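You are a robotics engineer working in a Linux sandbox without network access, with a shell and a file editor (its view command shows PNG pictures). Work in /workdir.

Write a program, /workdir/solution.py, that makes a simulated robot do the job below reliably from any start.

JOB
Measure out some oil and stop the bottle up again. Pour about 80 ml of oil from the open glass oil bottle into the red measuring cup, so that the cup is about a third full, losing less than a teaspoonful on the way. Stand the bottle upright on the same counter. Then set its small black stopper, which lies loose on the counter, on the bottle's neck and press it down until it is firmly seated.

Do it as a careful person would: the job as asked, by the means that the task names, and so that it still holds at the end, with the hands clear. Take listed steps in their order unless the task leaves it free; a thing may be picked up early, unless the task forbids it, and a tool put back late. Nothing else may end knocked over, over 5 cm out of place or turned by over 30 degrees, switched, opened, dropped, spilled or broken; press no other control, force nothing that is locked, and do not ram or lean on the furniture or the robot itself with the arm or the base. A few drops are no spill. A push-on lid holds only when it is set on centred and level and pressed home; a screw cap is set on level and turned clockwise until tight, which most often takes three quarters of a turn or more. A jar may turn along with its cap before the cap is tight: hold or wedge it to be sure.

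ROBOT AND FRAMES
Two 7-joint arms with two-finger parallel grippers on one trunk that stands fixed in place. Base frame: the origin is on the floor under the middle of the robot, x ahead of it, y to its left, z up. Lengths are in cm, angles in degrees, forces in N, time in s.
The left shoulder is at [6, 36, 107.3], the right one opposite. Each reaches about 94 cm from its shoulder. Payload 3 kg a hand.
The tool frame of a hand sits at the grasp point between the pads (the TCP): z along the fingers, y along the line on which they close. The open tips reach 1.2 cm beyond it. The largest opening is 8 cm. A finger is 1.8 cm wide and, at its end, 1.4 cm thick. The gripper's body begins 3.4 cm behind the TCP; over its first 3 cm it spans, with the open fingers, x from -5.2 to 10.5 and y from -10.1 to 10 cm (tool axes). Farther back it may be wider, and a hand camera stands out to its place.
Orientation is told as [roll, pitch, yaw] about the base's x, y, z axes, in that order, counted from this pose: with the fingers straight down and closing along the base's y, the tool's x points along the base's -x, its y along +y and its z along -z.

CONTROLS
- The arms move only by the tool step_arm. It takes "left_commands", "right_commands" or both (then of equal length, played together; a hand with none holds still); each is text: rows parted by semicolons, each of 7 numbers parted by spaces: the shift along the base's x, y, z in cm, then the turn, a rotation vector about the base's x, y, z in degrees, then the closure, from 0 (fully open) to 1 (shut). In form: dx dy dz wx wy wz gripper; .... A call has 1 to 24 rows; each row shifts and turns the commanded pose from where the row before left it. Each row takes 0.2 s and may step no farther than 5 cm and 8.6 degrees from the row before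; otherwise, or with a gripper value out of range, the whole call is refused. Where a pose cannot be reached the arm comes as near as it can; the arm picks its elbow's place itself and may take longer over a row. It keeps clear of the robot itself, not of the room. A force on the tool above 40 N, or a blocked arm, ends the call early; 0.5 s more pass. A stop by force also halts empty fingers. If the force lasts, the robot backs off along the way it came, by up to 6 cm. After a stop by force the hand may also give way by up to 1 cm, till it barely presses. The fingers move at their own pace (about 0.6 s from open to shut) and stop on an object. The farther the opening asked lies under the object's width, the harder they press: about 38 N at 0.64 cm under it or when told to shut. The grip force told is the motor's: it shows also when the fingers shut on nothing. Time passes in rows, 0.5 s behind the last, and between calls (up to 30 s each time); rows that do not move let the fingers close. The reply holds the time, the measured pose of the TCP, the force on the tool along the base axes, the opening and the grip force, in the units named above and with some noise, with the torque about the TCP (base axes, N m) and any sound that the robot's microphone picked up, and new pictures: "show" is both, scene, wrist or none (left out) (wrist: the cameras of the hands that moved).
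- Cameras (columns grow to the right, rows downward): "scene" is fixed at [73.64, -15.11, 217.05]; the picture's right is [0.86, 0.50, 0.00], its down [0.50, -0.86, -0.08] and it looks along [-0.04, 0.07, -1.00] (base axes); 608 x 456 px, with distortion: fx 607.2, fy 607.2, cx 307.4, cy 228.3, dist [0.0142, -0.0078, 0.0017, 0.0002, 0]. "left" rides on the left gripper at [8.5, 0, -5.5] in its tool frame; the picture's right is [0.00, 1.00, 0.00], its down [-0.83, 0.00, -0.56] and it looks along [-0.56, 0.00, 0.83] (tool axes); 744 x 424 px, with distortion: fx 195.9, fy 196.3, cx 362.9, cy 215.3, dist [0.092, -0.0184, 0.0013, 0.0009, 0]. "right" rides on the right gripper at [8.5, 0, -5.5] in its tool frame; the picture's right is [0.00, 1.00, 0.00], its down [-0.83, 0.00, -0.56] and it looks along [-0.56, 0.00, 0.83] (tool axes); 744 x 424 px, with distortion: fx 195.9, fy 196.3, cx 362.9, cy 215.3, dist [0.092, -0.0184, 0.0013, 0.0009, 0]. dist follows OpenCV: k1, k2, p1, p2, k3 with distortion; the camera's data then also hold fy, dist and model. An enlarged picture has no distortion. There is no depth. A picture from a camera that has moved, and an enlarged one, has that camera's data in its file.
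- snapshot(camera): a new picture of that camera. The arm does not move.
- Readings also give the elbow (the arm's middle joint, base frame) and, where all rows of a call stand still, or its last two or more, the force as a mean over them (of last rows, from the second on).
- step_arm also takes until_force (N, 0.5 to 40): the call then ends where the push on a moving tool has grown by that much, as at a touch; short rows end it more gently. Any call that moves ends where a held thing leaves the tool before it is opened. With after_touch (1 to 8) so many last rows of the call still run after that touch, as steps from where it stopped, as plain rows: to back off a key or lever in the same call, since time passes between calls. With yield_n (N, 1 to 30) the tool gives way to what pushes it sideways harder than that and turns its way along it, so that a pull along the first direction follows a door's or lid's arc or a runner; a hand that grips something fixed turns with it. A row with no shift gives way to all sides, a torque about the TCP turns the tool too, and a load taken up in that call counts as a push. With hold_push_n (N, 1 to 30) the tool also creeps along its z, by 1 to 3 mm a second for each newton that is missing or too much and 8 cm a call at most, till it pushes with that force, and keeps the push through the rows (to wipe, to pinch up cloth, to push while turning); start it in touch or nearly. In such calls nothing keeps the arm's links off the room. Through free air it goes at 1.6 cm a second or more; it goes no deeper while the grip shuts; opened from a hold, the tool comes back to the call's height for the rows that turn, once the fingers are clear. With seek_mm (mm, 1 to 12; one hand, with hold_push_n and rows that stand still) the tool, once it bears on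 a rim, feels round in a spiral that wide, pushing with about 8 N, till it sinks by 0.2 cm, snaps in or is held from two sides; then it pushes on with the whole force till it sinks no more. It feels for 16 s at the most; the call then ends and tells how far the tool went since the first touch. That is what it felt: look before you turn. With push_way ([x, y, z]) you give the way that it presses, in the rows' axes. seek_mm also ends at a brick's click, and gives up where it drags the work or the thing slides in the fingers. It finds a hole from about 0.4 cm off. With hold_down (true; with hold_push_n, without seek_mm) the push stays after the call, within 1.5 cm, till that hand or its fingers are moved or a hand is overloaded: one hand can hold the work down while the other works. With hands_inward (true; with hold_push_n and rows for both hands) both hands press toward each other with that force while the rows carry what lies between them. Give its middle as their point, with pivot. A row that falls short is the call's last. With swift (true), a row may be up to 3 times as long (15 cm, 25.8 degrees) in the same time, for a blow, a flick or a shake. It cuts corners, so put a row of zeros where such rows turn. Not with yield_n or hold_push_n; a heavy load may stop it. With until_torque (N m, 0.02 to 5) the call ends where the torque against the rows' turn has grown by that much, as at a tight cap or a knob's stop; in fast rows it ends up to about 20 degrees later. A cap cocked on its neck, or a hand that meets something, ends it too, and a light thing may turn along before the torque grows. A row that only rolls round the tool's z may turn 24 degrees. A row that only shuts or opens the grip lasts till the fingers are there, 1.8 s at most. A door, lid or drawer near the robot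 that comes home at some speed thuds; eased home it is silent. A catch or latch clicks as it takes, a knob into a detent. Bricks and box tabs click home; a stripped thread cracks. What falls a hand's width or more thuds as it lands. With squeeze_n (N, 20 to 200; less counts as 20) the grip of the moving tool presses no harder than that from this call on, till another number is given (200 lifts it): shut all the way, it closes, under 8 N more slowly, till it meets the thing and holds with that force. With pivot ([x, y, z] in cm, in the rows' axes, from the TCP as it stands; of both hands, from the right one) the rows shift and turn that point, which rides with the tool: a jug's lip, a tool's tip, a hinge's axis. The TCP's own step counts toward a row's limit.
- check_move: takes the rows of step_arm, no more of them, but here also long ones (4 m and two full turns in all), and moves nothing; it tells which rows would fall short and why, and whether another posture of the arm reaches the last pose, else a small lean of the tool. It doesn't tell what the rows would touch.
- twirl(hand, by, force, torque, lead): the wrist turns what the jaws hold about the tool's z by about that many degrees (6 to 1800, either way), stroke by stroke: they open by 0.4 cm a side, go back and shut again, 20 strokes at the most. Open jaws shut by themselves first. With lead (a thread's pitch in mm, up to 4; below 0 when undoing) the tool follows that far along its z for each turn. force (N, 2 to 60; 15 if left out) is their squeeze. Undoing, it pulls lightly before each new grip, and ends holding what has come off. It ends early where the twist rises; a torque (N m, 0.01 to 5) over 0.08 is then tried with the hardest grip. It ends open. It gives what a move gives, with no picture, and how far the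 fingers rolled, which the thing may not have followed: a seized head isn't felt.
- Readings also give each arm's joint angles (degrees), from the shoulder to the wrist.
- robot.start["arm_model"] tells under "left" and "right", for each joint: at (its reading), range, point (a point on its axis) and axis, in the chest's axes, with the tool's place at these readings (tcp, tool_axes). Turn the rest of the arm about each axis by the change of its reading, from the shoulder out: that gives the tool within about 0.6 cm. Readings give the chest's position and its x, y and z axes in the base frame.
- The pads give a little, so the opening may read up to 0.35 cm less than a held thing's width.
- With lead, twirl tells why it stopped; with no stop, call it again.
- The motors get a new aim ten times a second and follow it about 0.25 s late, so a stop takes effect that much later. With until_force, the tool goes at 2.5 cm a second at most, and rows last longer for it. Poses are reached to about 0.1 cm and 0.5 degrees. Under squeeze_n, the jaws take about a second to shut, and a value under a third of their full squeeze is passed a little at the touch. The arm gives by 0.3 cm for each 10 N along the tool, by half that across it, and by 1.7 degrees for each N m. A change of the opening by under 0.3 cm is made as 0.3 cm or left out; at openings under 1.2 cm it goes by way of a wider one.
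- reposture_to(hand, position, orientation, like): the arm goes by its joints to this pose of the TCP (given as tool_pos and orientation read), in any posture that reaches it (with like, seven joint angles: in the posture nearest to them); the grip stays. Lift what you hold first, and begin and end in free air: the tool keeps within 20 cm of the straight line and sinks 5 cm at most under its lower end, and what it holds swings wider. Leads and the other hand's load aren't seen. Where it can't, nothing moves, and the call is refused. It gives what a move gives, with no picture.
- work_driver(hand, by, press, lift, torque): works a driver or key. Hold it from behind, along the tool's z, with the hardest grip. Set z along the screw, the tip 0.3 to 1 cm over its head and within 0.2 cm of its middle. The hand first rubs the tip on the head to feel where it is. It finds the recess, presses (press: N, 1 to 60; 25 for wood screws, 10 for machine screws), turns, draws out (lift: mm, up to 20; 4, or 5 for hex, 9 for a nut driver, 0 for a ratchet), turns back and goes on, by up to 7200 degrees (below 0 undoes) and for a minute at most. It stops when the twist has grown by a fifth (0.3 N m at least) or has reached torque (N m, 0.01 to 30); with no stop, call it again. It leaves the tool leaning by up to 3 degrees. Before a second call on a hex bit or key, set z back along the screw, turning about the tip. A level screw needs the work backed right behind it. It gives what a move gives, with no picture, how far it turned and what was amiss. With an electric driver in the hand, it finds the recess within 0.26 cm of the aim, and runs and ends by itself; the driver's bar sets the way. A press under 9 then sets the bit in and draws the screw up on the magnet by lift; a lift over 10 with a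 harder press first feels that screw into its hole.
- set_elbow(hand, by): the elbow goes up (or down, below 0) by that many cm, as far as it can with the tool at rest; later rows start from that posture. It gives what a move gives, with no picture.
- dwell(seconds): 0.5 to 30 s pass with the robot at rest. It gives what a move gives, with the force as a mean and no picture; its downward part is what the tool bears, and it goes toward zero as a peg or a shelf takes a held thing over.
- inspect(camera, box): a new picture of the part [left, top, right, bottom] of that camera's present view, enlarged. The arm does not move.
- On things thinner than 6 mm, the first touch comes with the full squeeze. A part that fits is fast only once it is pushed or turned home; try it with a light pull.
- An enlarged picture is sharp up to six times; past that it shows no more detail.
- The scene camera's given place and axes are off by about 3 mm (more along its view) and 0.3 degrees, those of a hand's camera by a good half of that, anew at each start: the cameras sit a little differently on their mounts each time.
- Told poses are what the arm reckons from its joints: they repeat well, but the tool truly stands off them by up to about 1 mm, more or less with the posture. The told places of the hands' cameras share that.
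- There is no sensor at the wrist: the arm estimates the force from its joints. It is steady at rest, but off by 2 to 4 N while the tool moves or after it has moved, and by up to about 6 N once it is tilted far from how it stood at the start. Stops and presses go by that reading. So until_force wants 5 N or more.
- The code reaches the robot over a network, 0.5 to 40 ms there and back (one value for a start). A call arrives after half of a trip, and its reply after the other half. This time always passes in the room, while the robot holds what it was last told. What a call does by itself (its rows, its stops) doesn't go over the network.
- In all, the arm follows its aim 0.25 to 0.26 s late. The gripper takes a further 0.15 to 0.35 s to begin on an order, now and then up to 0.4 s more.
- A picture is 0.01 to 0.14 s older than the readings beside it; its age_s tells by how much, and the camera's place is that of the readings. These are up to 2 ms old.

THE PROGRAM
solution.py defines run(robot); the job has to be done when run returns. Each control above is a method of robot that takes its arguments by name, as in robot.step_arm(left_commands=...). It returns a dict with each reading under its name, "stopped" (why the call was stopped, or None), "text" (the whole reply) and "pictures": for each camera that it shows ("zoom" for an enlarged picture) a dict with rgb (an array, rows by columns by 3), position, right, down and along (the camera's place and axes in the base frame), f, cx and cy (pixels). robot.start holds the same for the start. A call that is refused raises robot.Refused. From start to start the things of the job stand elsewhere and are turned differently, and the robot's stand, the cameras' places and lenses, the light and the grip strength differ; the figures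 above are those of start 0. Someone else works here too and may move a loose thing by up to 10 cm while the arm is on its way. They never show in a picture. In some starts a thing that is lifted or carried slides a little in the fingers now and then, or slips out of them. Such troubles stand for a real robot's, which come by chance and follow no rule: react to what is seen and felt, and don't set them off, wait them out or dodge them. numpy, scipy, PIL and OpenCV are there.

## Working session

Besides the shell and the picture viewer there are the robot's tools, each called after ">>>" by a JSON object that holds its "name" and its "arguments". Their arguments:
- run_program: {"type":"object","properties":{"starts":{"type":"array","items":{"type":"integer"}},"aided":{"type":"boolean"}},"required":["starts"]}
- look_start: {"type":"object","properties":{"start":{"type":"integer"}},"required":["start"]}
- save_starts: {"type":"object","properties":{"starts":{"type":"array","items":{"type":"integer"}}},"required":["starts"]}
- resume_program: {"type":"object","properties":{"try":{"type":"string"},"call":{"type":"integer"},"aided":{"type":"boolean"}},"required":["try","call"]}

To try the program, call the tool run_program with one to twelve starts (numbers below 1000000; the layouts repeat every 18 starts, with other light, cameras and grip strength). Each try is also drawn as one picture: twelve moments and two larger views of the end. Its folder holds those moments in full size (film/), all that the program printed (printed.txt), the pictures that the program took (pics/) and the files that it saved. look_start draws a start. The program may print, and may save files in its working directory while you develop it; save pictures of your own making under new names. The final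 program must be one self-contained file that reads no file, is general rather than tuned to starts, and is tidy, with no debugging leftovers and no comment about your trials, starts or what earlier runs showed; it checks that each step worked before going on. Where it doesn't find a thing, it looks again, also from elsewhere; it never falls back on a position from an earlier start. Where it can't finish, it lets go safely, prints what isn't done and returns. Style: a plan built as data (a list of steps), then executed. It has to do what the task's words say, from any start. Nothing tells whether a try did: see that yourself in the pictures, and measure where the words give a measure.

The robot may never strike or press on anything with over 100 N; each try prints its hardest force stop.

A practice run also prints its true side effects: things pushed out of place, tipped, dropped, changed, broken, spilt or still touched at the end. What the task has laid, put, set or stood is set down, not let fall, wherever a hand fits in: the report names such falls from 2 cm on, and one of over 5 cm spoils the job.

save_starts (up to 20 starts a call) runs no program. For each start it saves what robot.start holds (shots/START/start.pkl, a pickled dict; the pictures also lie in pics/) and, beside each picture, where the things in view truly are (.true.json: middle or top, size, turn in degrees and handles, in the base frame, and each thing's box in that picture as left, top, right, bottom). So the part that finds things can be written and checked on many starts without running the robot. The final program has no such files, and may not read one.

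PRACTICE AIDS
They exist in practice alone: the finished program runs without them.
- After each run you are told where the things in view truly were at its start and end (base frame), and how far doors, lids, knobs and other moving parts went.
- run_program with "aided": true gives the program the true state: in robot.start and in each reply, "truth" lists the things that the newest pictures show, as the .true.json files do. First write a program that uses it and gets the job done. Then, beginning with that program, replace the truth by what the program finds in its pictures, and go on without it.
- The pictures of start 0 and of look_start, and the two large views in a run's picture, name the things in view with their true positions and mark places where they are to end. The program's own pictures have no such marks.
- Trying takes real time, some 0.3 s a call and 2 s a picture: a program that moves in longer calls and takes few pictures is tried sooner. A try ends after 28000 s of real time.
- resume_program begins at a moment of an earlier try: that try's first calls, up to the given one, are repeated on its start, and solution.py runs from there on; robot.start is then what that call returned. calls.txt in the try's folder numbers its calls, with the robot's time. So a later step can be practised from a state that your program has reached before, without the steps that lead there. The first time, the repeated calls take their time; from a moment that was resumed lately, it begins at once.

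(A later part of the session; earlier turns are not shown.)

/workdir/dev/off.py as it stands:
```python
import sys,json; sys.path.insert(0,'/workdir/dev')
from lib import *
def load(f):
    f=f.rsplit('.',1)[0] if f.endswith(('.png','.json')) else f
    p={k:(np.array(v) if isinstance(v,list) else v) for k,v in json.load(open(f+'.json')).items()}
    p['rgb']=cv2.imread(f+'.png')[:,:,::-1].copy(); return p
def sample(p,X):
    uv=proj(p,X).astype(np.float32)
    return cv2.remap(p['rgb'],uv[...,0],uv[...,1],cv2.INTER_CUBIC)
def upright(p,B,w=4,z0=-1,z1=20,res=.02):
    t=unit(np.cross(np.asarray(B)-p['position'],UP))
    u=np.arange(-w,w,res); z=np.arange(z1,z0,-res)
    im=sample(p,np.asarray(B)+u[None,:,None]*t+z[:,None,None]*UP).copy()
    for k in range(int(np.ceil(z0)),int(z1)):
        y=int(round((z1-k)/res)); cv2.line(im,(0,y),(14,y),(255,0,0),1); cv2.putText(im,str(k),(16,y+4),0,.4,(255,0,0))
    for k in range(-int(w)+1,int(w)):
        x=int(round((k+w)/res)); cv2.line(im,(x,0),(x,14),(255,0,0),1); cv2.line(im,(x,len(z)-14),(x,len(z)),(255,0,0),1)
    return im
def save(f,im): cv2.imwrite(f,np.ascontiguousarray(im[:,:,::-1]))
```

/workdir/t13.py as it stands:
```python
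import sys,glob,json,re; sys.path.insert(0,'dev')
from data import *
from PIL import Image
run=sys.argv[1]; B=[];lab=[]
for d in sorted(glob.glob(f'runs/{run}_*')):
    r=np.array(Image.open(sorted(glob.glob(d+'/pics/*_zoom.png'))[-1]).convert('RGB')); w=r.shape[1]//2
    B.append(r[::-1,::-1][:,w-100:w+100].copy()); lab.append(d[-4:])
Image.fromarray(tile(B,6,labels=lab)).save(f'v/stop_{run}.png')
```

View /workdir/v/stop_019.png

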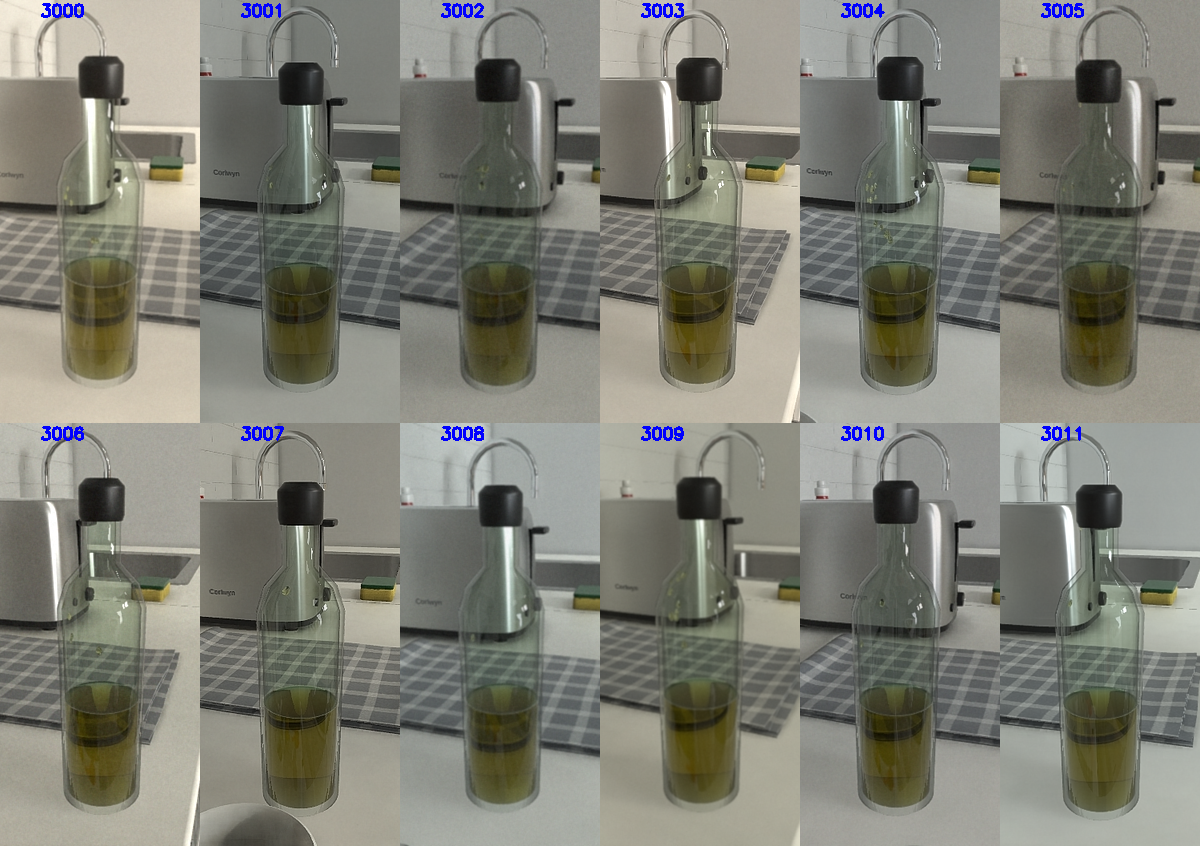

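>>> {"name": "run_program", "arguments": {"starts": [3012,3013,3014,3015,3016,3017,48211,90517,271828,314159,577215,861803]}}

```text
start 3012: the program ran to its end; ended at 139 s after 151 calls; force stops 0; side effects: none; picture: runs/020_start3012/film.png
truly, at the start (base frame, cm): oil bottle middle [93.1, -8.2, 100.7], turned 122.0 degrees; measuring cup middle [82.9, 13.9, 94.0], turned -105.0 degrees; right counter top [95.0, -25.0, 91.5], turned -90.0 degrees
truly, at the end (base frame, cm): oil bottle middle [78.4, -9.2, 100.7], turned 122.0 degrees; measuring cup middle [82.9, 13.9, 94.0], turned -105.0 degrees; right counter top [95.0, -25.0, 91.5], turned -90.0 degrees; oil bottle stopper middle [78.4, -9.2, 111.1], turned -35.0 degrees; pepper mill top middle [97.7, 14.7, 102.7], turned to -0.0 degrees (shut 0.0, open 360.0); small cup middle [85.2, 4.5, 93.8], turned -90.0 degrees; salt mill top middle [97.4, 8.6, 102.7], turned to -0.0 degrees (shut 0.0, open 360.0)
truly, parts that move: pepper mill top turns from 0 (shut) to 360 (open) degrees: -0 at the start, -0 to -0 on the way, -0 at the end; salt mill top turns from 0 (shut) to 360 (open) degrees: -0 at the start, -0 to -0 on the way, -0 at the end
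The cup holds 79 ml of oil.
The oil is measured out and the bottle is stopped up.

start 3013: the program ran to its end; ended at 129 s after 139 calls; force stops 0; side effects: none; picture: runs/020_start3013/film.png
truly, at the start (base frame, cm): oil bottle middle [88.5, -16.2, 100.7], turned -25.0 degrees; measuring cup middle [81.2, 9.7, 94.0], turned 85.0 degrees; right counter top [95.0, -30.0, 91.5], turned -90.0 degrees
truly, at the end (base frame, cm): oil bottle middle [78.7, -14.6, 100.7], turned -25.0 degrees; measuring cup middle [81.2, 9.7, 94.0], turned 86.0 degrees; right counter top [95.0, -30.0, 91.5], turned -90.0 degrees; oil bottle stopper middle [78.7, -14.6, 111.1], turned -32.0 degrees
truly, parts that move: pepper mill top turns from 0 (shut) to 360 (open) degrees: -0 at the start, -0 to -0 on the way, -0 at the end; salt mill top turns from 0 (shut) to 360 (open) degrees: -0 at the start, -0 to -0 on the way, -0 at the end; front right burner knob turns from 0 (shut) to 270 (open) degrees: 0 at the start, 0 to 0 on the way, 0 at the end
The cup holds 78 ml of oil.
The oil is measured out and the bottle is stopped up.

start 3014: the program ran to its end; ended at 133 s after 166 calls; force stops 0; side effects: none; picture: runs/020_start3014/film.png
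truly, at the start (base frame, cm): oil bottle middle [69.6, -11.5, 100.7], turned -48.0 degrees; measuring cup middle [74.9, 13.9, 94.0], turned -105.0 degrees; right counter top [85.0, -25.0, 91.5], turned -90.0 degrees; oil bottle stopper middle [64.2, 1.0, 92.6], turned -90.0 degrees
truly, at the end (base frame, cm): oil bottle middle [69.9, -9.6, 100.7], turned -48.0 degrees; measuring cup middle [74.9, 13.9, 94.0], turned -105.0 degrees; right counter top [85.0, -25.0, 91.5], turned -90.0 degrees; oil bottle stopper middle [69.9, -9.6, 111.1], turned -25.0 degrees; pepper mill top middle [89.7, 14.7, 102.7], turned to -0.0 degrees (shut 0.0, open 360.0); salt mill top middle [89.4, 8.6, 102.7], turned to -0.0 degrees (shut 0.0, open 360.0); pepper mill middle [89.7, 14.7, 95.9], turned -90.0 degrees; small cup middle [77.2, 4.5, 93.8], turned -90.0 degrees; salt mill middle [89.4, 8.6, 95.9], turned -90.0 degrees; canister lid middle [96.5, 4.6, 110.1], turned -90.0 degrees
truly, parts that move: pepper mill top turns from 0 (shut) to 360 (open) degrees: -0 at the start, -0 to -0 on the way, -0 at the end; salt mill top turns from 0 (shut) to 360 (open) degrees: -0 at the start, -0 to -0 on the way, -0 at the end; front right burner knob turns from 0 (shut) to 270 (open) degrees: 0 at the start, 0 to 0 on the way, 0 at the end; back right burner knob turns from 0 (shut) to 270 (open) degrees: 0 at the start, 0 to 0 on the way, 0 at the end
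The cup holds 80 ml of oil.
The oil is measured out and the bottle is stopped up.

start 3015: the program ran to its end; ended at 166 s after 180 calls; force stops 0; side effects: none; picture: runs/020_start3015/film.png
truly, at the start (base frame, cm): oil bottle middle [88.0, -14.5, 100.7], turned 170.0 degrees; measuring cup middle [74.2, 10.2, 94.0], turned 94.0 degrees; right counter top [90.0, -30.0, 91.5], turned -90.0 degrees; pepper mill top middle [91.9, 9.7, 102.7], turned to -0.0 degrees (shut 0.0, open 360.0); oil bottle stopper middle [66.4, -4.0, 92.6], turned -90.0 degrees
truly, at the end (base frame, cm): oil bottle middle [78.6, -14.2, 100.7], turned 175.0 degrees; measuring cup middle [74.2, 10.2, 94.0], turned 94.0 degrees; right counter top [90.0, -30.0, 91.5], turned -90.0 degrees; oil bottle stopper middle [78.6, -14.2, 111.1], turned -83.0 degrees; pepper mill top middle [91.9, 9.7, 102.7], turned to -0.0 degrees (shut 0.0, open 360.0); salt mill top middle [91.6, 3.6, 102.7], turned to -0.0 degrees (shut 0.0, open 360.0); pepper mill middle [91.9, 9.7, 95.9], turned -90.0 degrees
truly, parts that move: pepper mill top turns from 0 (shut) to 360 (open) degrees: -0 at the start, -0 to -0 on the way, -0 at the end; salt mill top turns from 0 (shut) to 360 (open) degrees: -0 at the start, -0 to -0 on the way, -0 at the end; front right burner knob turns from 0 (shut) to 270 (open) degrees: 0 at the start, 0 to 0 on the way, 0 at the end
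Could not take the oil bottle: the oil bottle has slid in the fingers.
The cup holds 78 ml of oil.
The oil is measured out and the bottle is stopped up.

start 3016: the program ran to its end; ended at 134 s after 161 calls; force stops 0; side effects: none; picture: runs/020_start3016/film.png
truly, at the start (base frame, cm): oil bottle middle [73.1, -12.5, 100.7], turned 18.0 degrees; measuring cup middle [74.3, 11.1, 94.0], turned -100.0 degrees; right counter top [90.0, -30.0, 91.5], turned -90.0 degrees; oil bottle stopper middle [67.6, -4.0, 92.6], turned -90.0 degrees; small cup middle [80.6, -0.5, 93.8], turned -90.0 degrees; pepper mill top middle [93.1, 9.7, 102.7], turned to -0.0 degrees (shut 0.0, open 360.0); salt mill top middle [92.8, 3.6, 102.7], turned to 0.0 degrees (shut 0.0, open 360.0)
truly, at the end (base frame, cm): oil bottle middle [73.1, -12.5, 100.7], turned 19.0 degrees; measuring cup middle [74.3, 11.1, 94.0], turned -100.0 degrees; right counter top [90.0, -30.0, 91.5], turned -90.0 degrees; oil bottle stopper middle [73.1, -12.5, 111.1], turned -25.0 degrees; pepper mill top middle [93.1, 9.7, 102.7], turned to -0.0 degrees (shut 0.0, open 360.0); salt mill top middle [92.8, 3.6, 102.7], turned to 0.0 degrees (shut 0.0, open 360.0); pepper mill middle [93.1, 9.7, 95.9], turned -90.0 degrees
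truly, parts that move: pepper mill top turns from 0 (shut) to 360 (open) degrees: -0 at the start, -0 to -0 on the way, -0 at the end; salt mill top turns from 0 (shut) to 360 (open) degrees: 0 at the start, 0 to 0 on the way, 0 at the end
The cup holds 79 ml of oil.
The oil is measured out and the bottle is stopped up.

start 3017: the program ran to its end; ended at 132 s after 154 calls; force stops 0; side effects: none; picture: runs/020_start3017/film.png
truly, at the start (base frame, cm): oil bottle middle [78.4, -17.2, 100.7], turned 67.0 degrees; measuring cup middle [72.9, 8.9, 94.0], turned -105.0 degrees; right counter top [85.0, -30.0, 91.5], turned -90.0 degrees; oil bottle stopper middle [62.2, -4.0, 92.6], turned -90.0 degrees; tea towel middle [81.0, -32.8, 91.8], its own corners [[64.3, -21.4, 91.6], [64.5, -21.9, 91.8], [65.2, -21.8, 91.9], [65.6, -21.8, 92.1]], 27% lying open
truly, at the end (base frame, cm): oil bottle middle [80.0, -17.0, 100.7], turned 72.0 degrees; measuring cup middle [72.9, 8.9, 94.0], turned -105.0 degrees; right counter top [85.0, -30.0, 91.5], turned -90.0 degrees; oil bottle stopper middle [80.0, -17.0, 111.1], turned -102.0 degrees; pepper mill top middle [87.7, 9.7, 102.7], turned to -0.0 degrees (shut 0.0, open 360.0); salt mill top middle [87.4, 3.6, 102.7], turned to -0.0 degrees (shut 0.0, open 360.0); pepper mill middle [87.7, 9.7, 95.9], turned -90.0 degrees; small cup middle [75.2, -0.5, 93.8], turned -90.0 degrees; salt mill middle [87.4, 3.6, 95.9], turned -90.0 degrees; canister lid middle [94.5, -0.4, 110.1], turned -90.0 degrees
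truly, parts that move: pepper mill top turns from 0 (shut) to 360 (open) degrees: -0 at the start, -0 to -0 on the way, -0 at the end; salt mill top turns from 0 (shut) to 360 (open) degrees: -0 at the start, -0 to -0 on the way, -0 at the end; front right burner knob turns from 0 (shut) to 270 (open) degrees: 0 at the start, 0 to 0 on the way, 0 at the end
The cup holds 78 ml of oil.
The oil is measured out and the bottle is stopped up.

start 48211: the program ran to its end; ended at 134 s after 155 calls; force stops 0; side effects: none; picture: runs/020_start48211/film.png
truly, at the start (base frame, cm): oil bottle middle [88.5, -16.2, 100.7], turned -25.0 degrees; measuring cup middle [81.2, 9.7, 94.0], turned 85.0 degrees; right counter top [95.0, -30.0, 91.5], turned -90.0 degrees
truly, at the end (base frame, cm): oil bottle middle [79.4, -14.6, 100.7], turned -26.0 degrees; measuring cup middle [81.2, 9.7, 94.0], turned 85.0 degrees; right counter top [95.0, -30.0, 91.5], turned -90.0 degrees; oil bottle stopper middle [79.4, -14.6, 111.1], turned -38.0 degrees
truly, parts that move: pepper mill top turns from 0 (shut) to 360 (open) degrees: -0 at the start, -0 to -0 on the way, -0 at the end; salt mill top turns from 0 (shut) to 360 (open) degrees: -0 at the start, -0 to -0 on the way, -0 at the end; front right burner knob turns from 0 (shut) to 270 (open) degrees: 0 at the start, 0 to 0 on the way, 0 at the end
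The cup holds 80 ml of oil.
The oil is measured out and the bottle is stopped up.

start 90517: the program ran to its end; ended at 139 s after 163 calls; force stops 0; side effects: none; picture: runs/020_start90517/film.png
truly, at the start (base frame, cm): oil bottle middle [81.1, -14.0, 100.7], turned -66.0 degrees; measuring cup middle [82.7, 7.8, 94.0], turned -105.0 degrees; right counter top [90.0, -30.0, 91.5], turned -90.0 degrees
truly, at the end (base frame, cm): oil bottle middle [79.9, -14.4, 100.7], turned -67.0 degrees; measuring cup middle [82.7, 7.8, 94.0], turned -105.0 degrees; right counter top [90.0, -30.0, 91.5], turned -90.0 degrees; oil bottle stopper middle [79.9, -14.4, 111.1], turned -45.0 degrees; pepper mill top middle [97.5, 8.6, 102.7], turned to 0.0 degrees (shut 0.0, open 360.0)
truly, parts that move: pepper mill top turns from 0 (shut) to 360 (open) degrees: 0 at the start, 0 to 0 on the way, 0 at the end; salt mill top turns from 0 (shut) to 360 (open) degrees: 0 at the start, 0 to 0 on the way, 0 at the end; front right burner knob turns from 0 (shut) to 270 (open) degrees: 0 at the start, 0 to 0 on the way, 0 at the end; back right burner knob turns from 0 (shut) to 270 (open) degrees: 0 at the start, 0 to 0 on the way, 0 at the end
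The cup holds 81 ml of oil.
The oil is measured out and the bottle is stopped up.

start 271828: the program ran to its end; ended at 135 s after 163 calls; force stops 0; side effects: none; picture: runs/020_start271828/film.png
truly, at the start (base frame, cm): oil bottle middle [73.1, -12.5, 100.7], turned 18.0 degrees; measuring cup middle [74.3, 11.1, 94.0], turned -100.0 degrees; right counter top [90.0, -30.0, 91.5], turned -90.0 degrees
truly, at the end (base frame, cm): oil bottle middle [73.7, -12.3, 100.7], turned 21.0 degrees; measuring cup middle [74.3, 11.1, 94.0], turned -100.0 degrees; right counter top [90.0, -30.0, 91.5], turned -90.0 degrees; oil bottle stopper middle [73.7, -12.3, 111.1], turned -28.0 degrees; pepper mill top middle [93.1, 9.7, 102.7], turned to -0.0 degrees (shut 0.0, open 360.0); salt mill top middle [92.8, 3.6, 102.7], turned to 0.0 degrees (shut 0.0, open 360.0); pepper mill middle [93.1, 9.7, 95.9], turned -90.0 degrees
truly, parts that move: pepper mill top turns from 0 (shut) to 360 (open) degrees: -0 at the start, -0 to -0 on the way, -0 at the end; salt mill top turns from 0 (shut) to 360 (open) degrees: 0 at the start, 0 to 0 on the way, 0 at the end
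The cup holds 78 ml of oil.
The oil is measured out and the bottle is stopped up.

start 314159: the program ran to its end; ended at 137 s after 163 calls; force stops 0; side effects: none; picture: runs/020_start314159/film.png
truly, at the start (base frame, cm): oil bottle middle [79.8, -18.2, 100.7], turned 39.0 degrees; measuring cup middle [85.2, 3.9, 94.0], turned -105.0 degrees; right counter top [95.0, -35.0, 91.5], turned -90.0 degrees
truly, at the end (base frame, cm): oil bottle middle [79.8, -18.2, 100.7], turned 39.0 degrees; measuring cup middle [85.2, 3.9, 94.0], turned -105.0 degrees; right counter top [95.0, -35.0, 91.5], turned -90.0 degrees; oil bottle stopper middle [79.8, -18.2, 111.1], turned -29.0 degrees
truly, parts that move: pepper mill top turns from 0 (shut) to 360 (open) degrees: -0 at the start, -0 to -0 on the way, -0 at the end; salt mill top turns from 0 (shut) to 360 (open) degrees: -0 at the start, -0 to -0 on the way, -0 at the end; front right burner knob turns from 0 (shut) to 270 (open) degrees: 0 at the start, 0 to 0 on the way, 0 at the end
The cup holds 80 ml of oil.
The oil is measured out and the bottle is stopped up.

start 577215: the program ran to its end; ended at 131 s after 153 calls; force stops 0; side effects: none; picture: runs/020_start577215/film.png
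truly, at the start (base frame, cm): oil bottle middle [88.0, -14.5, 100.7], turned 170.0 degrees; measuring cup middle [74.2, 10.2, 94.0], turned 94.0 degrees; right counter top [90.0, -30.0, 91.5], turned -90.0 degrees; pepper mill top middle [91.9, 9.7, 102.7], turned to -0.0 degrees (shut 0.0, open 360.0); oil bottle stopper middle [66.4, -4.0, 92.6], turned -90.0 degrees; salt mill top middle [91.6, 3.6, 102.7], turned to -0.0 degrees (shut 0.0, open 360.0)
truly, at the end (base frame, cm): oil bottle middle [79.7, -14.2, 100.7], turned 174.0 degrees; measuring cup middle [74.2, 10.2, 94.0], turned 94.0 degrees; right counter top [90.0, -30.0, 91.5], turned -90.0 degrees; oil bottle stopper middle [79.7, -14.2, 111.1], turned -88.0 degrees; pepper mill top middle [91.9, 9.7, 102.7], turned to -0.0 degrees (shut 0.0, open 360.0); salt mill top middle [91.6, 3.6, 102.7], turned to -0.0 degrees (shut 0.0, open 360.0); pepper mill middle [91.9, 9.7, 95.9], turned -90.0 degrees
truly, parts that move: pepper mill top turns from 0 (shut) to 360 (open) degrees: -0 at the start, -0 to -0 on the way, -0 at the end; salt mill top turns from 0 (shut) to 360 (open) degrees: -0 at the start, -0 to -0 on the way, -0 at the end; front right burner knob turns from 0 (shut) to 270 (open) degrees: 0 at the start, 0 to 0 on the way, 0 at the end
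The cup holds 79 ml of oil.
The oil is measured out and the bottle is stopped up.

start 861803: the program ran to its end; ended at 164 s after 186 calls; force stops 0; side effects: none; picture: runs/020_start861803/film.png
truly, at the start (base frame, cm): oil bottle middle [80.0, -14.0, 100.7], turned -94.0 degrees; measuring cup middle [71.8, 8.9, 94.0], turned -105.0 degrees; right counter top [85.0, -30.0, 91.5], turned -90.0 degrees; oil bottle stopper middle [61.1, -4.0, 92.6], turned -90.0 degrees; small cup middle [74.1, -0.5, 93.8], turned -90.0 degrees
truly, at the end (base frame, cm): oil bottle middle [79.6, -13.5, 100.7], turned -85.0 degrees; measuring cup middle [71.8, 8.9, 94.0], turned -105.0 degrees; right counter top [85.0, -30.0, 91.5], turned -90.0 degrees; oil bottle stopper middle [79.6, -13.5, 111.1], turned -99.0 degrees; pepper mill top middle [86.6, 9.7, 102.7], turned to -0.0 degrees (shut 0.0, open 360.0); salt mill top middle [86.3, 3.6, 102.7], turned to -0.0 degrees (shut 0.0, open 360.0); pepper mill middle [86.6, 9.7, 95.9], turned -90.0 degrees; small cup middle [74.1, -0.5, 93.8], turned -90.0 degrees; salt mill middle [86.3, 3.6, 95.9], turned -90.0 degrees; canister lid middle [93.4, -0.4, 110.1], turned -90.0 degrees
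truly, parts that move: pepper mill top turns from 0 (shut) to 360 (open) degrees: -0 at the start, -0 to -0 on the way, -0 at the end; salt mill top turns from 0 (shut) to 360 (open) degrees: -0 at the start, -0 to -0 on the way, -0 at the end
Could not take the oil bottle: the oil bottle slipped out of the grip.
The cup holds 79 ml of oil.
The oil is measured out and the bottle is stopped up.
```

```bash
cd /workdir; python t12.py 020; python t13.py 020; python - <<'E'
import glob,json,numpy as np,cv2,sys
sys.path.insert(0,'dev')
from data import tile
from PIL import Image
ims=[];lab=[]
for d in ('019_start3004','020_start3015','020_start861803'):
    fs=sorted(f for f in glob.glob(f'runs/{d}/pics/*.png'))
    print(d,[f.split('/')[-1] for f in fs[:24]])
    print(''.join(open(f'runs/{d}/calls.txt').readlines()[20:36]).replace('\n',' | '))
a=np.array(Image.open('v/ends_020.png'))[:400]; b=np.array(Image.open('v/stop_020.png')); W=max(a.shape[1],b.shape[1])
Image.fromarray(np.vstack([np.pad(x,((0,0),(0,W-x.shape[1]),(0,0))) for x in (a,b)])).save('v/both_020.png')
E
```

```text
020_start271828 before 12.56 after 7.84 q 0.54 0.53 left bottle: 85 ml | ['78']
020_start3012 before 12.04 after 7.52 q 0.57 0.53 left bottle: 82 ml | ['79']
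020_start3013 before 11.84 after 7.08 q 0.50 0.44 left bottle: 86 ml | ['78']
020_start3014 before 11.80 after 7.12 q 0.45 0.45 left bottle: 85 ml | ['80']
020_start3015 before 11.88 after 7.80 q 0.57 0.55 left bottle: 74 ml | ['78']
020_start3016 before 12.04 after 7.52 q 0.57 0.56 left bottle: 82 ml | ['79']
020_start3017 before 11.52 after 7.00 q 0.40 0.40 left bottle: 82 ml | ['78']
020_start314159 before 11.76 after 7.08 q 0.54 0.51 left bottle: 85 ml | ['80']
020_start48211 before 11.88 after 7.52 q 0.53 0.52 left bottle: 79 ml | ['80']
020_start577215 before 11.92 after 7.60 q 0.55 0.54 left bottle: 78 ml | ['79']
020_start861803 before 11.76 after 7.32 q 0.56 0.53 left bottle: 80 ml | ['79']
020_start90517 before 11.88 after 7.60 q 0.51 0.49 left bottle: 77 ml | ['81']
019_start3004 ['000_left.png', '000_right.png', '000_scene.png', '001_scene.png', '002_left.png', '003_right.png', '005_zoom.png', '010_scene.png', '011_left.png', '012_right.png', '014_zoom.png', '015_zoom.png', '017_zoom.png', '020_zoom.png', '022_zoom.png', '024_zoom.png', '028_right.png', '042_scene.png', '043_left.png', '044_right.png', '046_zoom.png', '047_zoom.png', '049_zoom.png', '052_zoom.png']
21 19.3 s step_arm | 22 19.3 s inspect | 23 21.3 s step_arm | 24 23.5 s step_arm | 25 23.5 s snapshot | 26 29.5 s step_arm | 27 31.1 s step_arm | 28 32.2 s step_arm | 29 33.7 s step_arm | 30 35.2 s step_arm | 31 36.7 s step_arm | 32 39.8 s step_arm | 33 40.9 s step_arm | 34 42.0 s step_arm | 35 43.0 s reposture_to | 36 43.0 s snapshot | 
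020_start3015 ['000_left.png', '000_right.png', '000_scene.png', '001_scene.png', '002_left.png', '003_right.png', '005_zoom.png', '010_scene.png', '011_left.png', '012_right.png', '014_zoom.png', '015_zoom.png', '017_zoom.png', '020_zoom.png', '022_zoom.png', '024_zoom.png', '028_right.png', '042_scene.png', '043_left.png', '044_right.png', '046_zoom.png', '047_zoom.png', '049_zoom.png', '052_zoom.png']
21 19.4 s step_arm | 22 19.4 s inspect | 23 21.6 s step_arm | 24 23.8 s step_arm | 25 23.8 s snapshot | 26 30.5 s step_arm | 27 31.6 s step_arm | 28 32.7 s step_arm | 29 34.0 s step_arm | 30 35.5 s step_arm | 31 36.9 s step_arm | 32 40.8 s step_arm | 33 41.9 s step_arm | 34 43.0 s step_arm | 35 43.9 s reposture_to | 36 43.9 s snapshot | 
020_start861803 ['000_left.png', '000_right.png', '000_scene.png', '001_scene.png', '002_left.png', '003_right.png', '005_zoom.png', '010_scene.png', '011_left.png', '012_right.png', '014_zoom.png', '015_zoom.png', '017_zoom.png', '020_zoom.png', '022_zoom.png', '024_zoom.png', '040_scene.png', '041_left.png', '042_right.png', '044_zoom.png', '045_zoom.png', '047_zoom.png', '050_zoom.png', '052_zoom.png']
21 18.9 s step_arm | 22 18.9 s inspect | 23 20.9 s step_arm | 24 22.8 s step_arm | 25 24.1 s step_arm | 26 25.2 s step_arm | 27 26.3 s step_arm | 28 27.7 s step_arm | 29 29.6 s step_arm | 30 31.1 s step_arm | 31 34.4 s step_arm | 32 35.5 s step_arm | 33 36.6 s step_arm | 34 37.6 s reposture_to | 35 37.6 s snapshot | 36 37.7 s snapshot | 
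```

View /workdir/v/both_020.png

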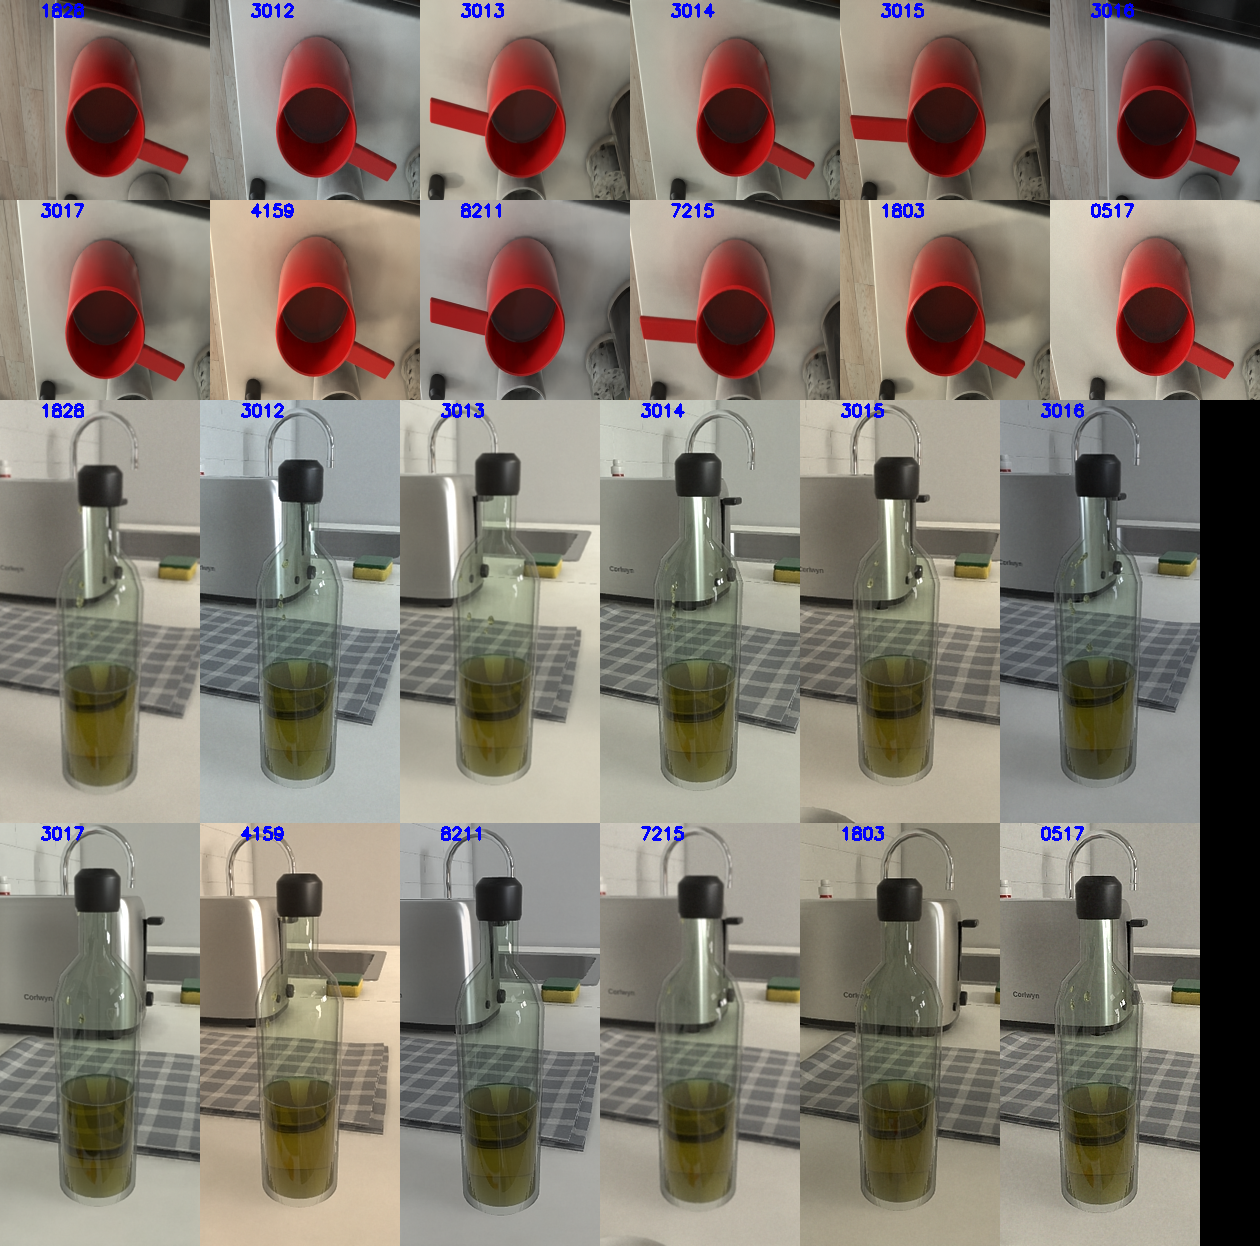

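View /workdir/runs/020_start861803/film.png

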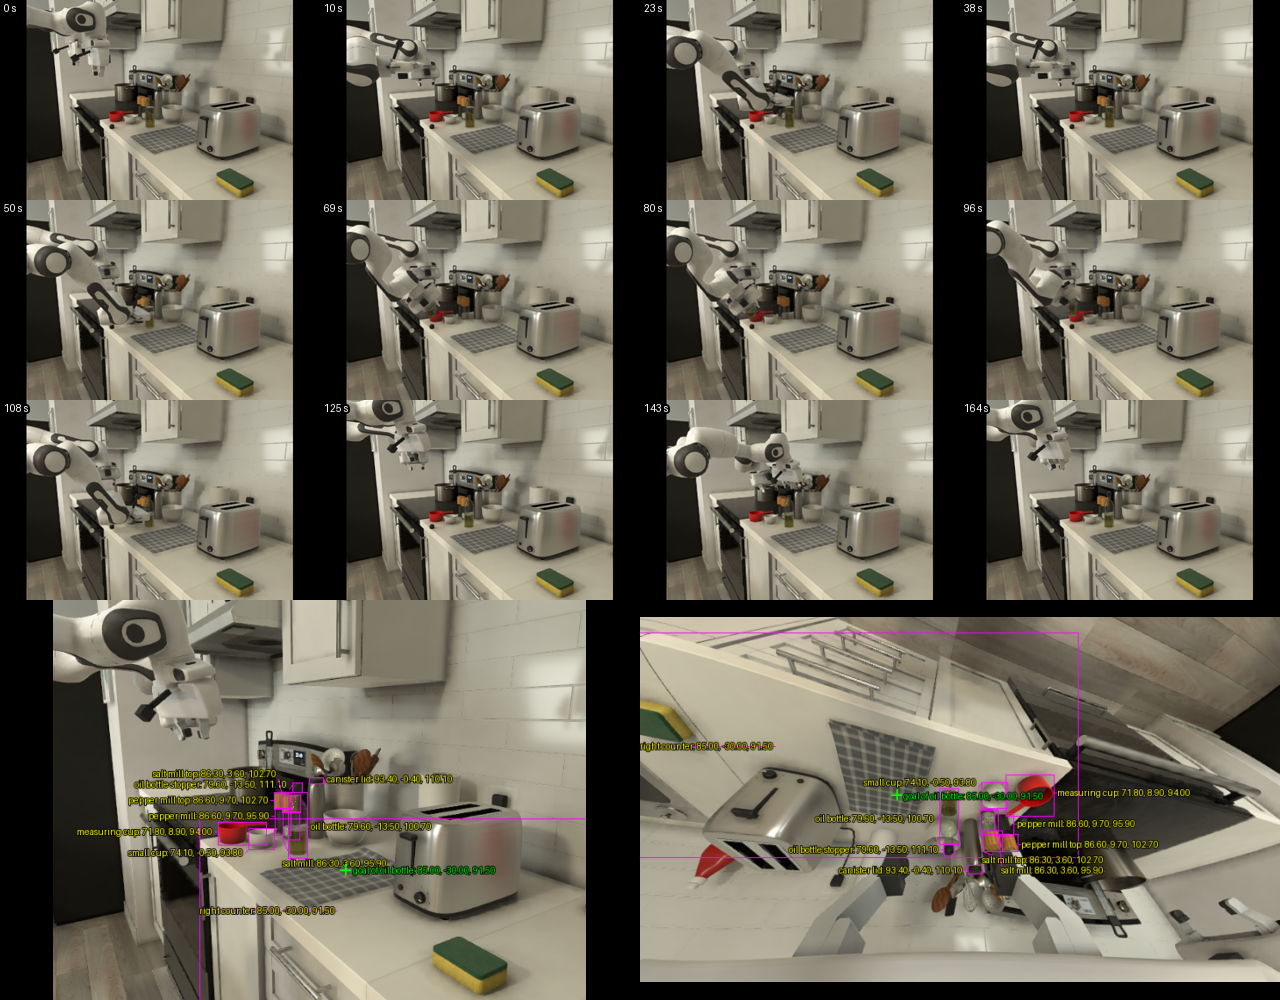

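>>> {"name": "run_program", "arguments": {"starts": [104729,130021,205633,333667,404040,468013,525601,640326,701408,777781,918273,999331]}}

```text
start 104729: the program ran to its end; ended at 170 s after 185 calls; force stops 0; side effects: none; picture: runs/021_start104729/film.png
truly, at the start (base frame, cm): oil bottle middle [79.8, -18.2, 100.7], turned 39.0 degrees; measuring cup middle [85.2, 3.9, 94.0], turned -105.0 degrees; right counter top [95.0, -35.0, 91.5], turned -90.0 degrees
truly, at the end (base frame, cm): oil bottle middle [80.1, -18.7, 100.7], turned 46.0 degrees; measuring cup middle [85.2, 3.9, 94.0], turned -105.0 degrees; right counter top [95.0, -35.0, 91.5], turned -90.0 degrees; oil bottle stopper middle [80.1, -18.7, 111.1], turned -27.0 degrees
truly, parts that move: pepper mill top turns from 0 (shut) to 360 (open) degrees: -0 at the start, -0 to -0 on the way, -0 at the end; salt mill top turns from 0 (shut) to 360 (open) degrees: -0 at the start, -0 to -0 on the way, -0 at the end; front right burner knob turns from 0 (shut) to 270 (open) degrees: 0 at the start, 0 to 0 on the way, 0 at the end
Could not take the oil bottle: the oil bottle has slid in the fingers.
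The cup holds 78 ml of oil.
The oil is measured out and the bottle is stopped up.

start 130021: the program ran to its end; ended at 133 s after 157 calls; force stops 0; side effects: none; picture: runs/021_start130021/film.png
truly, at the start (base frame, cm): oil bottle middle [88.5, -16.2, 100.7], turned -25.0 degrees; measuring cup middle [81.2, 9.7, 94.0], turned 85.0 degrees; right counter top [95.0, -30.0, 91.5], turned -90.0 degrees; oil bottle stopper middle [73.2, -4.0, 92.6], turned -90.0 degrees
truly, at the end (base frame, cm): oil bottle middle [80.5, -14.5, 100.7], turned -31.0 degrees; measuring cup middle [81.2, 9.7, 94.0], turned 85.0 degrees; right counter top [95.0, -30.0, 91.5], turned -90.0 degrees; oil bottle stopper middle [80.5, -14.5, 111.1], turned -44.0 degrees
truly, parts that move: pepper mill top turns from 0 (shut) to 360 (open) degrees: -0 at the start, -0 to -0 on the way, -0 at the end; salt mill top turns from 0 (shut) to 360 (open) degrees: -0 at the start, -0 to -0 on the way, -0 at the end; front right burner knob turns from 0 (shut) to 270 (open) degrees: 0 at the start, 0 to 0 on the way, 0 at the end
The cup holds 80 ml of oil.
The oil is measured out and the bottle is stopped up.

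start 205633: the program ran to its end; ended at 136 s after 164 calls; force stops 0; side effects: none; picture: runs/021_start205633/film.png
truly, at the start (base frame, cm): oil bottle middle [78.1, -16.3, 100.7], turned -131.0 degrees; measuring cup middle [76.9, 3.9, 94.0], turned -105.0 degrees; right counter top [90.0, -35.0, 91.5], turned -90.0 degrees; oil bottle stopper middle [66.2, -9.0, 92.6], turned -90.0 degrees; pepper mill top middle [91.7, 4.7, 102.7], turned to -0.0 degrees (shut 0.0, open 360.0)
truly, at the end (base frame, cm): oil bottle middle [78.5, -16.4, 100.7], turned -134.0 degrees; measuring cup middle [76.9, 3.9, 94.0], turned -105.0 degrees; right counter top [90.0, -35.0, 91.5], turned -90.0 degrees; oil bottle stopper middle [78.5, -16.4, 111.1], turned -66.0 degrees; pepper mill top middle [91.7, 4.7, 102.7], turned to -0.0 degrees (shut 0.0, open 360.0)
truly, parts that move: pepper mill top turns from 0 (shut) to 360 (open) degrees: -0 at the start, -0 to -0 on the way, -0 at the end; salt mill top turns from 0 (shut) to 360 (open) degrees: -0 at the start, -0 to -0 on the way, -0 at the end
The cup holds 81 ml of oil.
The oil is measured out and the bottle is stopped up.

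start 333667: the program ran to its end; ended at 132 s after 153 calls; force stops 0; side effects: none; picture: runs/021_start333667/film.png
truly, at the start (base frame, cm): oil bottle middle [78.1, -16.3, 100.7], turned -131.0 degrees; measuring cup middle [76.9, 3.9, 94.0], turned -105.0 degrees; right counter top [90.0, -35.0, 91.5], turned -90.0 degrees; oil bottle stopper middle [66.2, -9.0, 92.6], turned -90.0 degrees
truly, at the end (base frame, cm): oil bottle middle [79.3, -16.4, 100.7], turned -134.0 degrees; measuring cup middle [76.9, 3.9, 94.0], turned -105.0 degrees; right counter top [90.0, -35.0, 91.5], turned -90.0 degrees; oil bottle stopper middle [79.3, -16.4, 111.1], turned -70.0 degrees; pepper mill top middle [91.7, 4.7, 102.7], turned to -0.0 degrees (shut 0.0, open 360.0)
truly, parts that move: pepper mill top turns from 0 (shut) to 360 (open) degrees: -0 at the start, -0 to -0 on the way, -0 at the end; salt mill top turns from 0 (shut) to 360 (open) degrees: -0 at the start, -0 to -0 on the way, -0 at the end
The cup holds 79 ml of oil.
The oil is measured out and the bottle is stopped up.

start 404040: the program ran to its end; ended at 135 s after 163 calls; force stops 0; side effects: none; picture: runs/021_start404040/film.png
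truly, at the start (base frame, cm): oil bottle middle [90.3, -20.9, 100.7], turned 151.0 degrees; measuring cup middle [77.5, 3.9, 94.0], turned -105.0 degrees; right counter top [90.0, -35.0, 91.5], turned -90.0 degrees; oil bottle stopper middle [66.8, -9.0, 92.6], turned -90.0 degrees
truly, at the end (base frame, cm): oil bottle middle [81.1, -19.5, 100.7], turned 151.0 degrees; measuring cup middle [77.5, 3.9, 94.0], turned -105.0 degrees; right counter top [90.0, -35.0, 91.5], turned -90.0 degrees; oil bottle stopper middle [81.1, -19.5, 111.1], turned -104.0 degrees; pepper mill top middle [92.3, 4.7, 102.7], turned to -0.0 degrees (shut 0.0, open 360.0)
truly, parts that move: pepper mill top turns from 0 (shut) to 360 (open) degrees: -0 at the start, -0 to -0 on the way, -0 at the end; salt mill top turns from 0 (shut) to 360 (open) degrees: -0 at the start, -0 to -0 on the way, -0 at the end
The cup holds 80 ml of oil.
The oil is measured out and the bottle is stopped up.

start 468013: the program ran to its end; ended at 133 s after 159 calls; force stops 0; side effects: none; picture: runs/021_start468013/film.png
truly, at the start (base frame, cm): oil bottle middle [81.1, -14.0, 100.7], turned -66.0 degrees; measuring cup middle [82.7, 7.8, 94.0], turned -105.0 degrees; right counter top [90.0, -30.0, 91.5], turned -90.0 degrees
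truly, at the end (base frame, cm): oil bottle middle [79.7, -14.3, 100.7], turned -67.0 degrees; measuring cup middle [82.7, 7.8, 94.0], turned -105.0 degrees; right counter top [90.0, -30.0, 91.5], turned -90.0 degrees; oil bottle stopper middle [79.7, -14.3, 111.1], turned -45.0 degrees; pepper mill top middle [97.5, 8.6, 102.7], turned to 0.0 degrees (shut 0.0, open 360.0)
truly, parts that move: pepper mill top turns from 0 (shut) to 360 (open) degrees: 0 at the start, 0 to 0 on the way, 0 at the end; salt mill top turns from 0 (shut) to 360 (open) degrees: 0 at the start, 0 to 0 on the way, 0 at the end; front right burner knob turns from 0 (shut) to 270 (open) degrees: 0 at the start, 0 to 0 on the way, 0 at the end; back right burner knob turns from 0 (shut) to 270 (open) degrees: 0 at the start, 0 to 0 on the way, 0 at the end
The cup holds 81 ml of oil.
The oil is measured out and the bottle is stopped up.

start 525601: the program ran to its end; ended at 134 s after 165 calls; force stops 0; side effects: none; picture: runs/021_start525601/film.png
truly, at the start (base frame, cm): oil bottle middle [78.1, -16.3, 100.7], turned -131.0 degrees; measuring cup middle [76.9, 3.9, 94.0], turned -105.0 degrees; right counter top [90.0, -35.0, 91.5], turned -90.0 degrees
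truly, at the end (base frame, cm): oil bottle middle [78.4, -16.4, 100.7], turned -132.0 degrees; measuring cup middle [76.9, 3.9, 94.0], turned -105.0 degrees; right counter top [90.0, -35.0, 91.5], turned -90.0 degrees; oil bottle stopper middle [78.4, -16.4, 111.1], turned -64.0 degrees; pepper mill top middle [91.7, 4.7, 102.7], turned to -0.0 degrees (shut 0.0, open 360.0)
truly, parts that move: pepper mill top turns from 0 (shut) to 360 (open) degrees: -0 at the start, -0 to -0 on the way, -0 at the end; salt mill top turns from 0 (shut) to 360 (open) degrees: -0 at the start, -0 to -0 on the way, -0 at the end
The cup holds 81 ml of oil.
The oil is measured out and the bottle is stopped up.

start 640326: the program ran to its end; ended at 167 s after 183 calls; force stops 0; side effects: none; picture: runs/021_start640326/film.png
truly, at the start (base frame, cm): oil bottle middle [90.3, -20.9, 100.7], turned 151.0 degrees; measuring cup middle [77.5, 3.9, 94.0], turned -105.0 degrees; right counter top [90.0, -35.0, 91.5], turned -90.0 degrees; pepper mill top middle [92.3, 4.7, 102.7], turned to -0.0 degrees (shut 0.0, open 360.0); oil bottle stopper middle [66.8, -9.0, 92.6], turned -90.0 degrees; salt mill top middle [92.0, -1.4, 102.7], turned to -0.0 degrees (shut 0.0, open 360.0); small cup middle [79.8, -5.5, 93.8], turned -90.0 degrees
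truly, at the end (base frame, cm): oil bottle middle [81.4, -19.7, 100.7], turned 149.0 degrees; measuring cup middle [77.5, 3.9, 94.0], turned -105.0 degrees; right counter top [90.0, -35.0, 91.5], turned -90.0 degrees; oil bottle stopper middle [81.3, -19.7, 111.1], turned -100.0 degrees; pepper mill top middle [92.3, 4.7, 102.7], turned to -0.0 degrees (shut 0.0, open 360.0)
truly, parts that move: pepper mill top turns from 0 (shut) to 360 (open) degrees: -0 at the start, -0 to -0 on the way, -0 at the end; salt mill top turns from 0 (shut) to 360 (open) degrees: -0 at the start, -0 to -0 on the way, -0 at the end
Could not take the oil bottle: the oil bottle has slid in the fingers.
The cup holds 79 ml of oil.
The oil is measured out and the bottle is stopped up.

start 701408: the program ran to its end; ended at 154 s after 185 calls; force stops 0; side effects: none; picture: runs/021_start701408/film.png
truly, at the start (base frame, cm): oil bottle middle [78.5, -14.5, 100.7], turned -140.0 degrees; measuring cup middle [77.2, 11.5, 94.0], turned 90.0 degrees; right counter top [90.0, -30.0, 91.5], turned -90.0 degrees; oil bottle stopper middle [69.2, -4.0, 92.6], turned -90.0 degrees
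truly, at the end (base frame, cm): oil bottle middle [79.0, -14.3, 100.7], turned -140.0 degrees; measuring cup middle [77.2, 11.5, 94.0], turned 90.0 degrees; right counter top [90.0, -30.0, 91.5], turned -90.0 degrees; pepper mill top middle [94.7, 9.7, 102.7], turned to -0.0 degrees (shut 0.0, open 360.0); oil bottle stopper middle [69.2, -4.0, 92.6], turned -90.0 degrees
truly, parts that move: pepper mill top turns from 0 (shut) to 360 (open) degrees: -0 at the start, -0 to -0 on the way, -0 at the end; salt mill top turns from 0 (shut) to 360 (open) degrees: -0 at the start, -0 to -0 on the way, -0 at the end; front right burner knob turns from 0 (shut) to 270 (open) degrees: 0 at the start, 0 to 0 on the way, 0 at the end
The cup holds 78 ml of oil.
Could not set the stopper on the neck: the stopper could not be centred over the neck.
Not done: set the stopper on the neck; press the stopper home; let go of the stopper; see that the bottle stands stopped up.

start 777781: the program ran to its end; ended at 131 s after 161 calls; force stops 0; side effects: none; picture: runs/021_start777781/film.png
truly, at the start (base frame, cm): oil bottle middle [78.1, -16.3, 100.7], turned -131.0 degrees; measuring cup middle [76.9, 3.9, 94.0], turned -105.0 degrees; right counter top [90.0, -35.0, 91.5], turned -90.0 degrees; oil bottle stopper middle [66.2, -9.0, 92.6], turned -90.0 degrees
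truly, at the end (base frame, cm): oil bottle middle [78.0, -16.4, 100.7], turned -132.0 degrees; measuring cup middle [76.9, 3.9, 94.0], turned -105.0 degrees; right counter top [90.0, -35.0, 91.5], turned -90.0 degrees; oil bottle stopper middle [78.0, -16.4, 111.1], turned -65.0 degrees; pepper mill top middle [91.7, 4.7, 102.7], turned to -0.0 degrees (shut 0.0, open 360.0)
truly, parts that move: pepper mill top turns from 0 (shut) to 360 (open) degrees: -0 at the start, -0 to -0 on the way, -0 at the end; salt mill top turns from 0 (shut) to 360 (open) degrees: -0 at the start, -0 to -0 on the way, -0 at the end
The cup holds 80 ml of oil.
The oil is measured out and the bottle is stopped up.

start 918273: the program ran to its end; ended at 133 s after 157 calls; force stops 0; side effects: none; picture: runs/021_start918273/film.png
truly, at the start (base frame, cm): oil bottle middle [71.7, -7.5, 100.7], turned 108.0 degrees; measuring cup middle [71.8, 16.1, 94.0], turned -94.0 degrees; right counter top [90.0, -25.0, 91.5], turned -90.0 degrees
truly, at the end (base frame, cm): oil bottle middle [72.0, -7.7, 100.7], turned 108.0 degrees; measuring cup middle [71.8, 16.1, 94.0], turned -94.0 degrees; right counter top [90.0, -25.0, 91.5], turned -90.0 degrees; oil bottle stopper middle [72.0, -7.7, 111.1], turned -32.0 degrees; pepper mill top middle [93.6, 14.7, 102.7], turned to -0.0 degrees (shut 0.0, open 360.0); salt mill top middle [93.3, 8.6, 102.7], turned to 0.0 degrees (shut 0.0, open 360.0); small cup middle [81.1, 4.5, 93.8], turned -90.0 degrees; pepper mill middle [93.6, 14.7, 95.9], turned -90.0 degrees
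truly, parts that move: pepper mill top turns from 0 (shut) to 360 (open) degrees: -0 at the start, -0 to -0 on the way, -0 at the end; salt mill top turns from 0 (shut) to 360 (open) degrees: 0 at the start, 0 to 0 on the way, 0 at the end
The cup holds 78 ml of oil.
The oil is measured out and the bottle is stopped up.

start 999331: the program ran to its end; ended at 131 s after 147 calls; force stops 0; side effects: none; picture: runs/021_start999331/film.png
truly, at the start (base frame, cm): oil bottle middle [88.5, -16.2, 100.7], turned -25.0 degrees; measuring cup middle [81.2, 9.7, 94.0], turned 85.0 degrees; right counter top [95.0, -30.0, 91.5], turned -90.0 degrees
truly, at the end (base frame, cm): oil bottle middle [79.9, -14.5, 100.7], turned -25.0 degrees; measuring cup middle [81.2, 9.7, 94.0], turned 85.0 degrees; right counter top [95.0, -30.0, 91.5], turned -90.0 degrees; oil bottle stopper middle [79.9, -14.5, 111.1], turned -49.0 degrees; pepper mill top middle [98.7, 9.7, 102.7], turned to -0.0 degrees (shut 0.0, open 360.0)
truly, parts that move: pepper mill top turns from 0 (shut) to 360 (open) degrees: -0 at the start, -0 to -0 on the way, -0 at the end; salt mill top turns from 0 (shut) to 360 (open) degrees: -0 at the start, -0 to -0 on the way, -0 at the end; front right burner knob turns from 0 (shut) to 270 (open) degrees: 0 at the start, 0 to 0 on the way, 0 at the end; pan cupboard door turns from 0 (shut) to 100 (open) degrees: 0 at the start, 0 to 0 on the way, 0 at the end
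The cup holds 78 ml of oil.
The oil is measured out and the bottle is stopped up.
```

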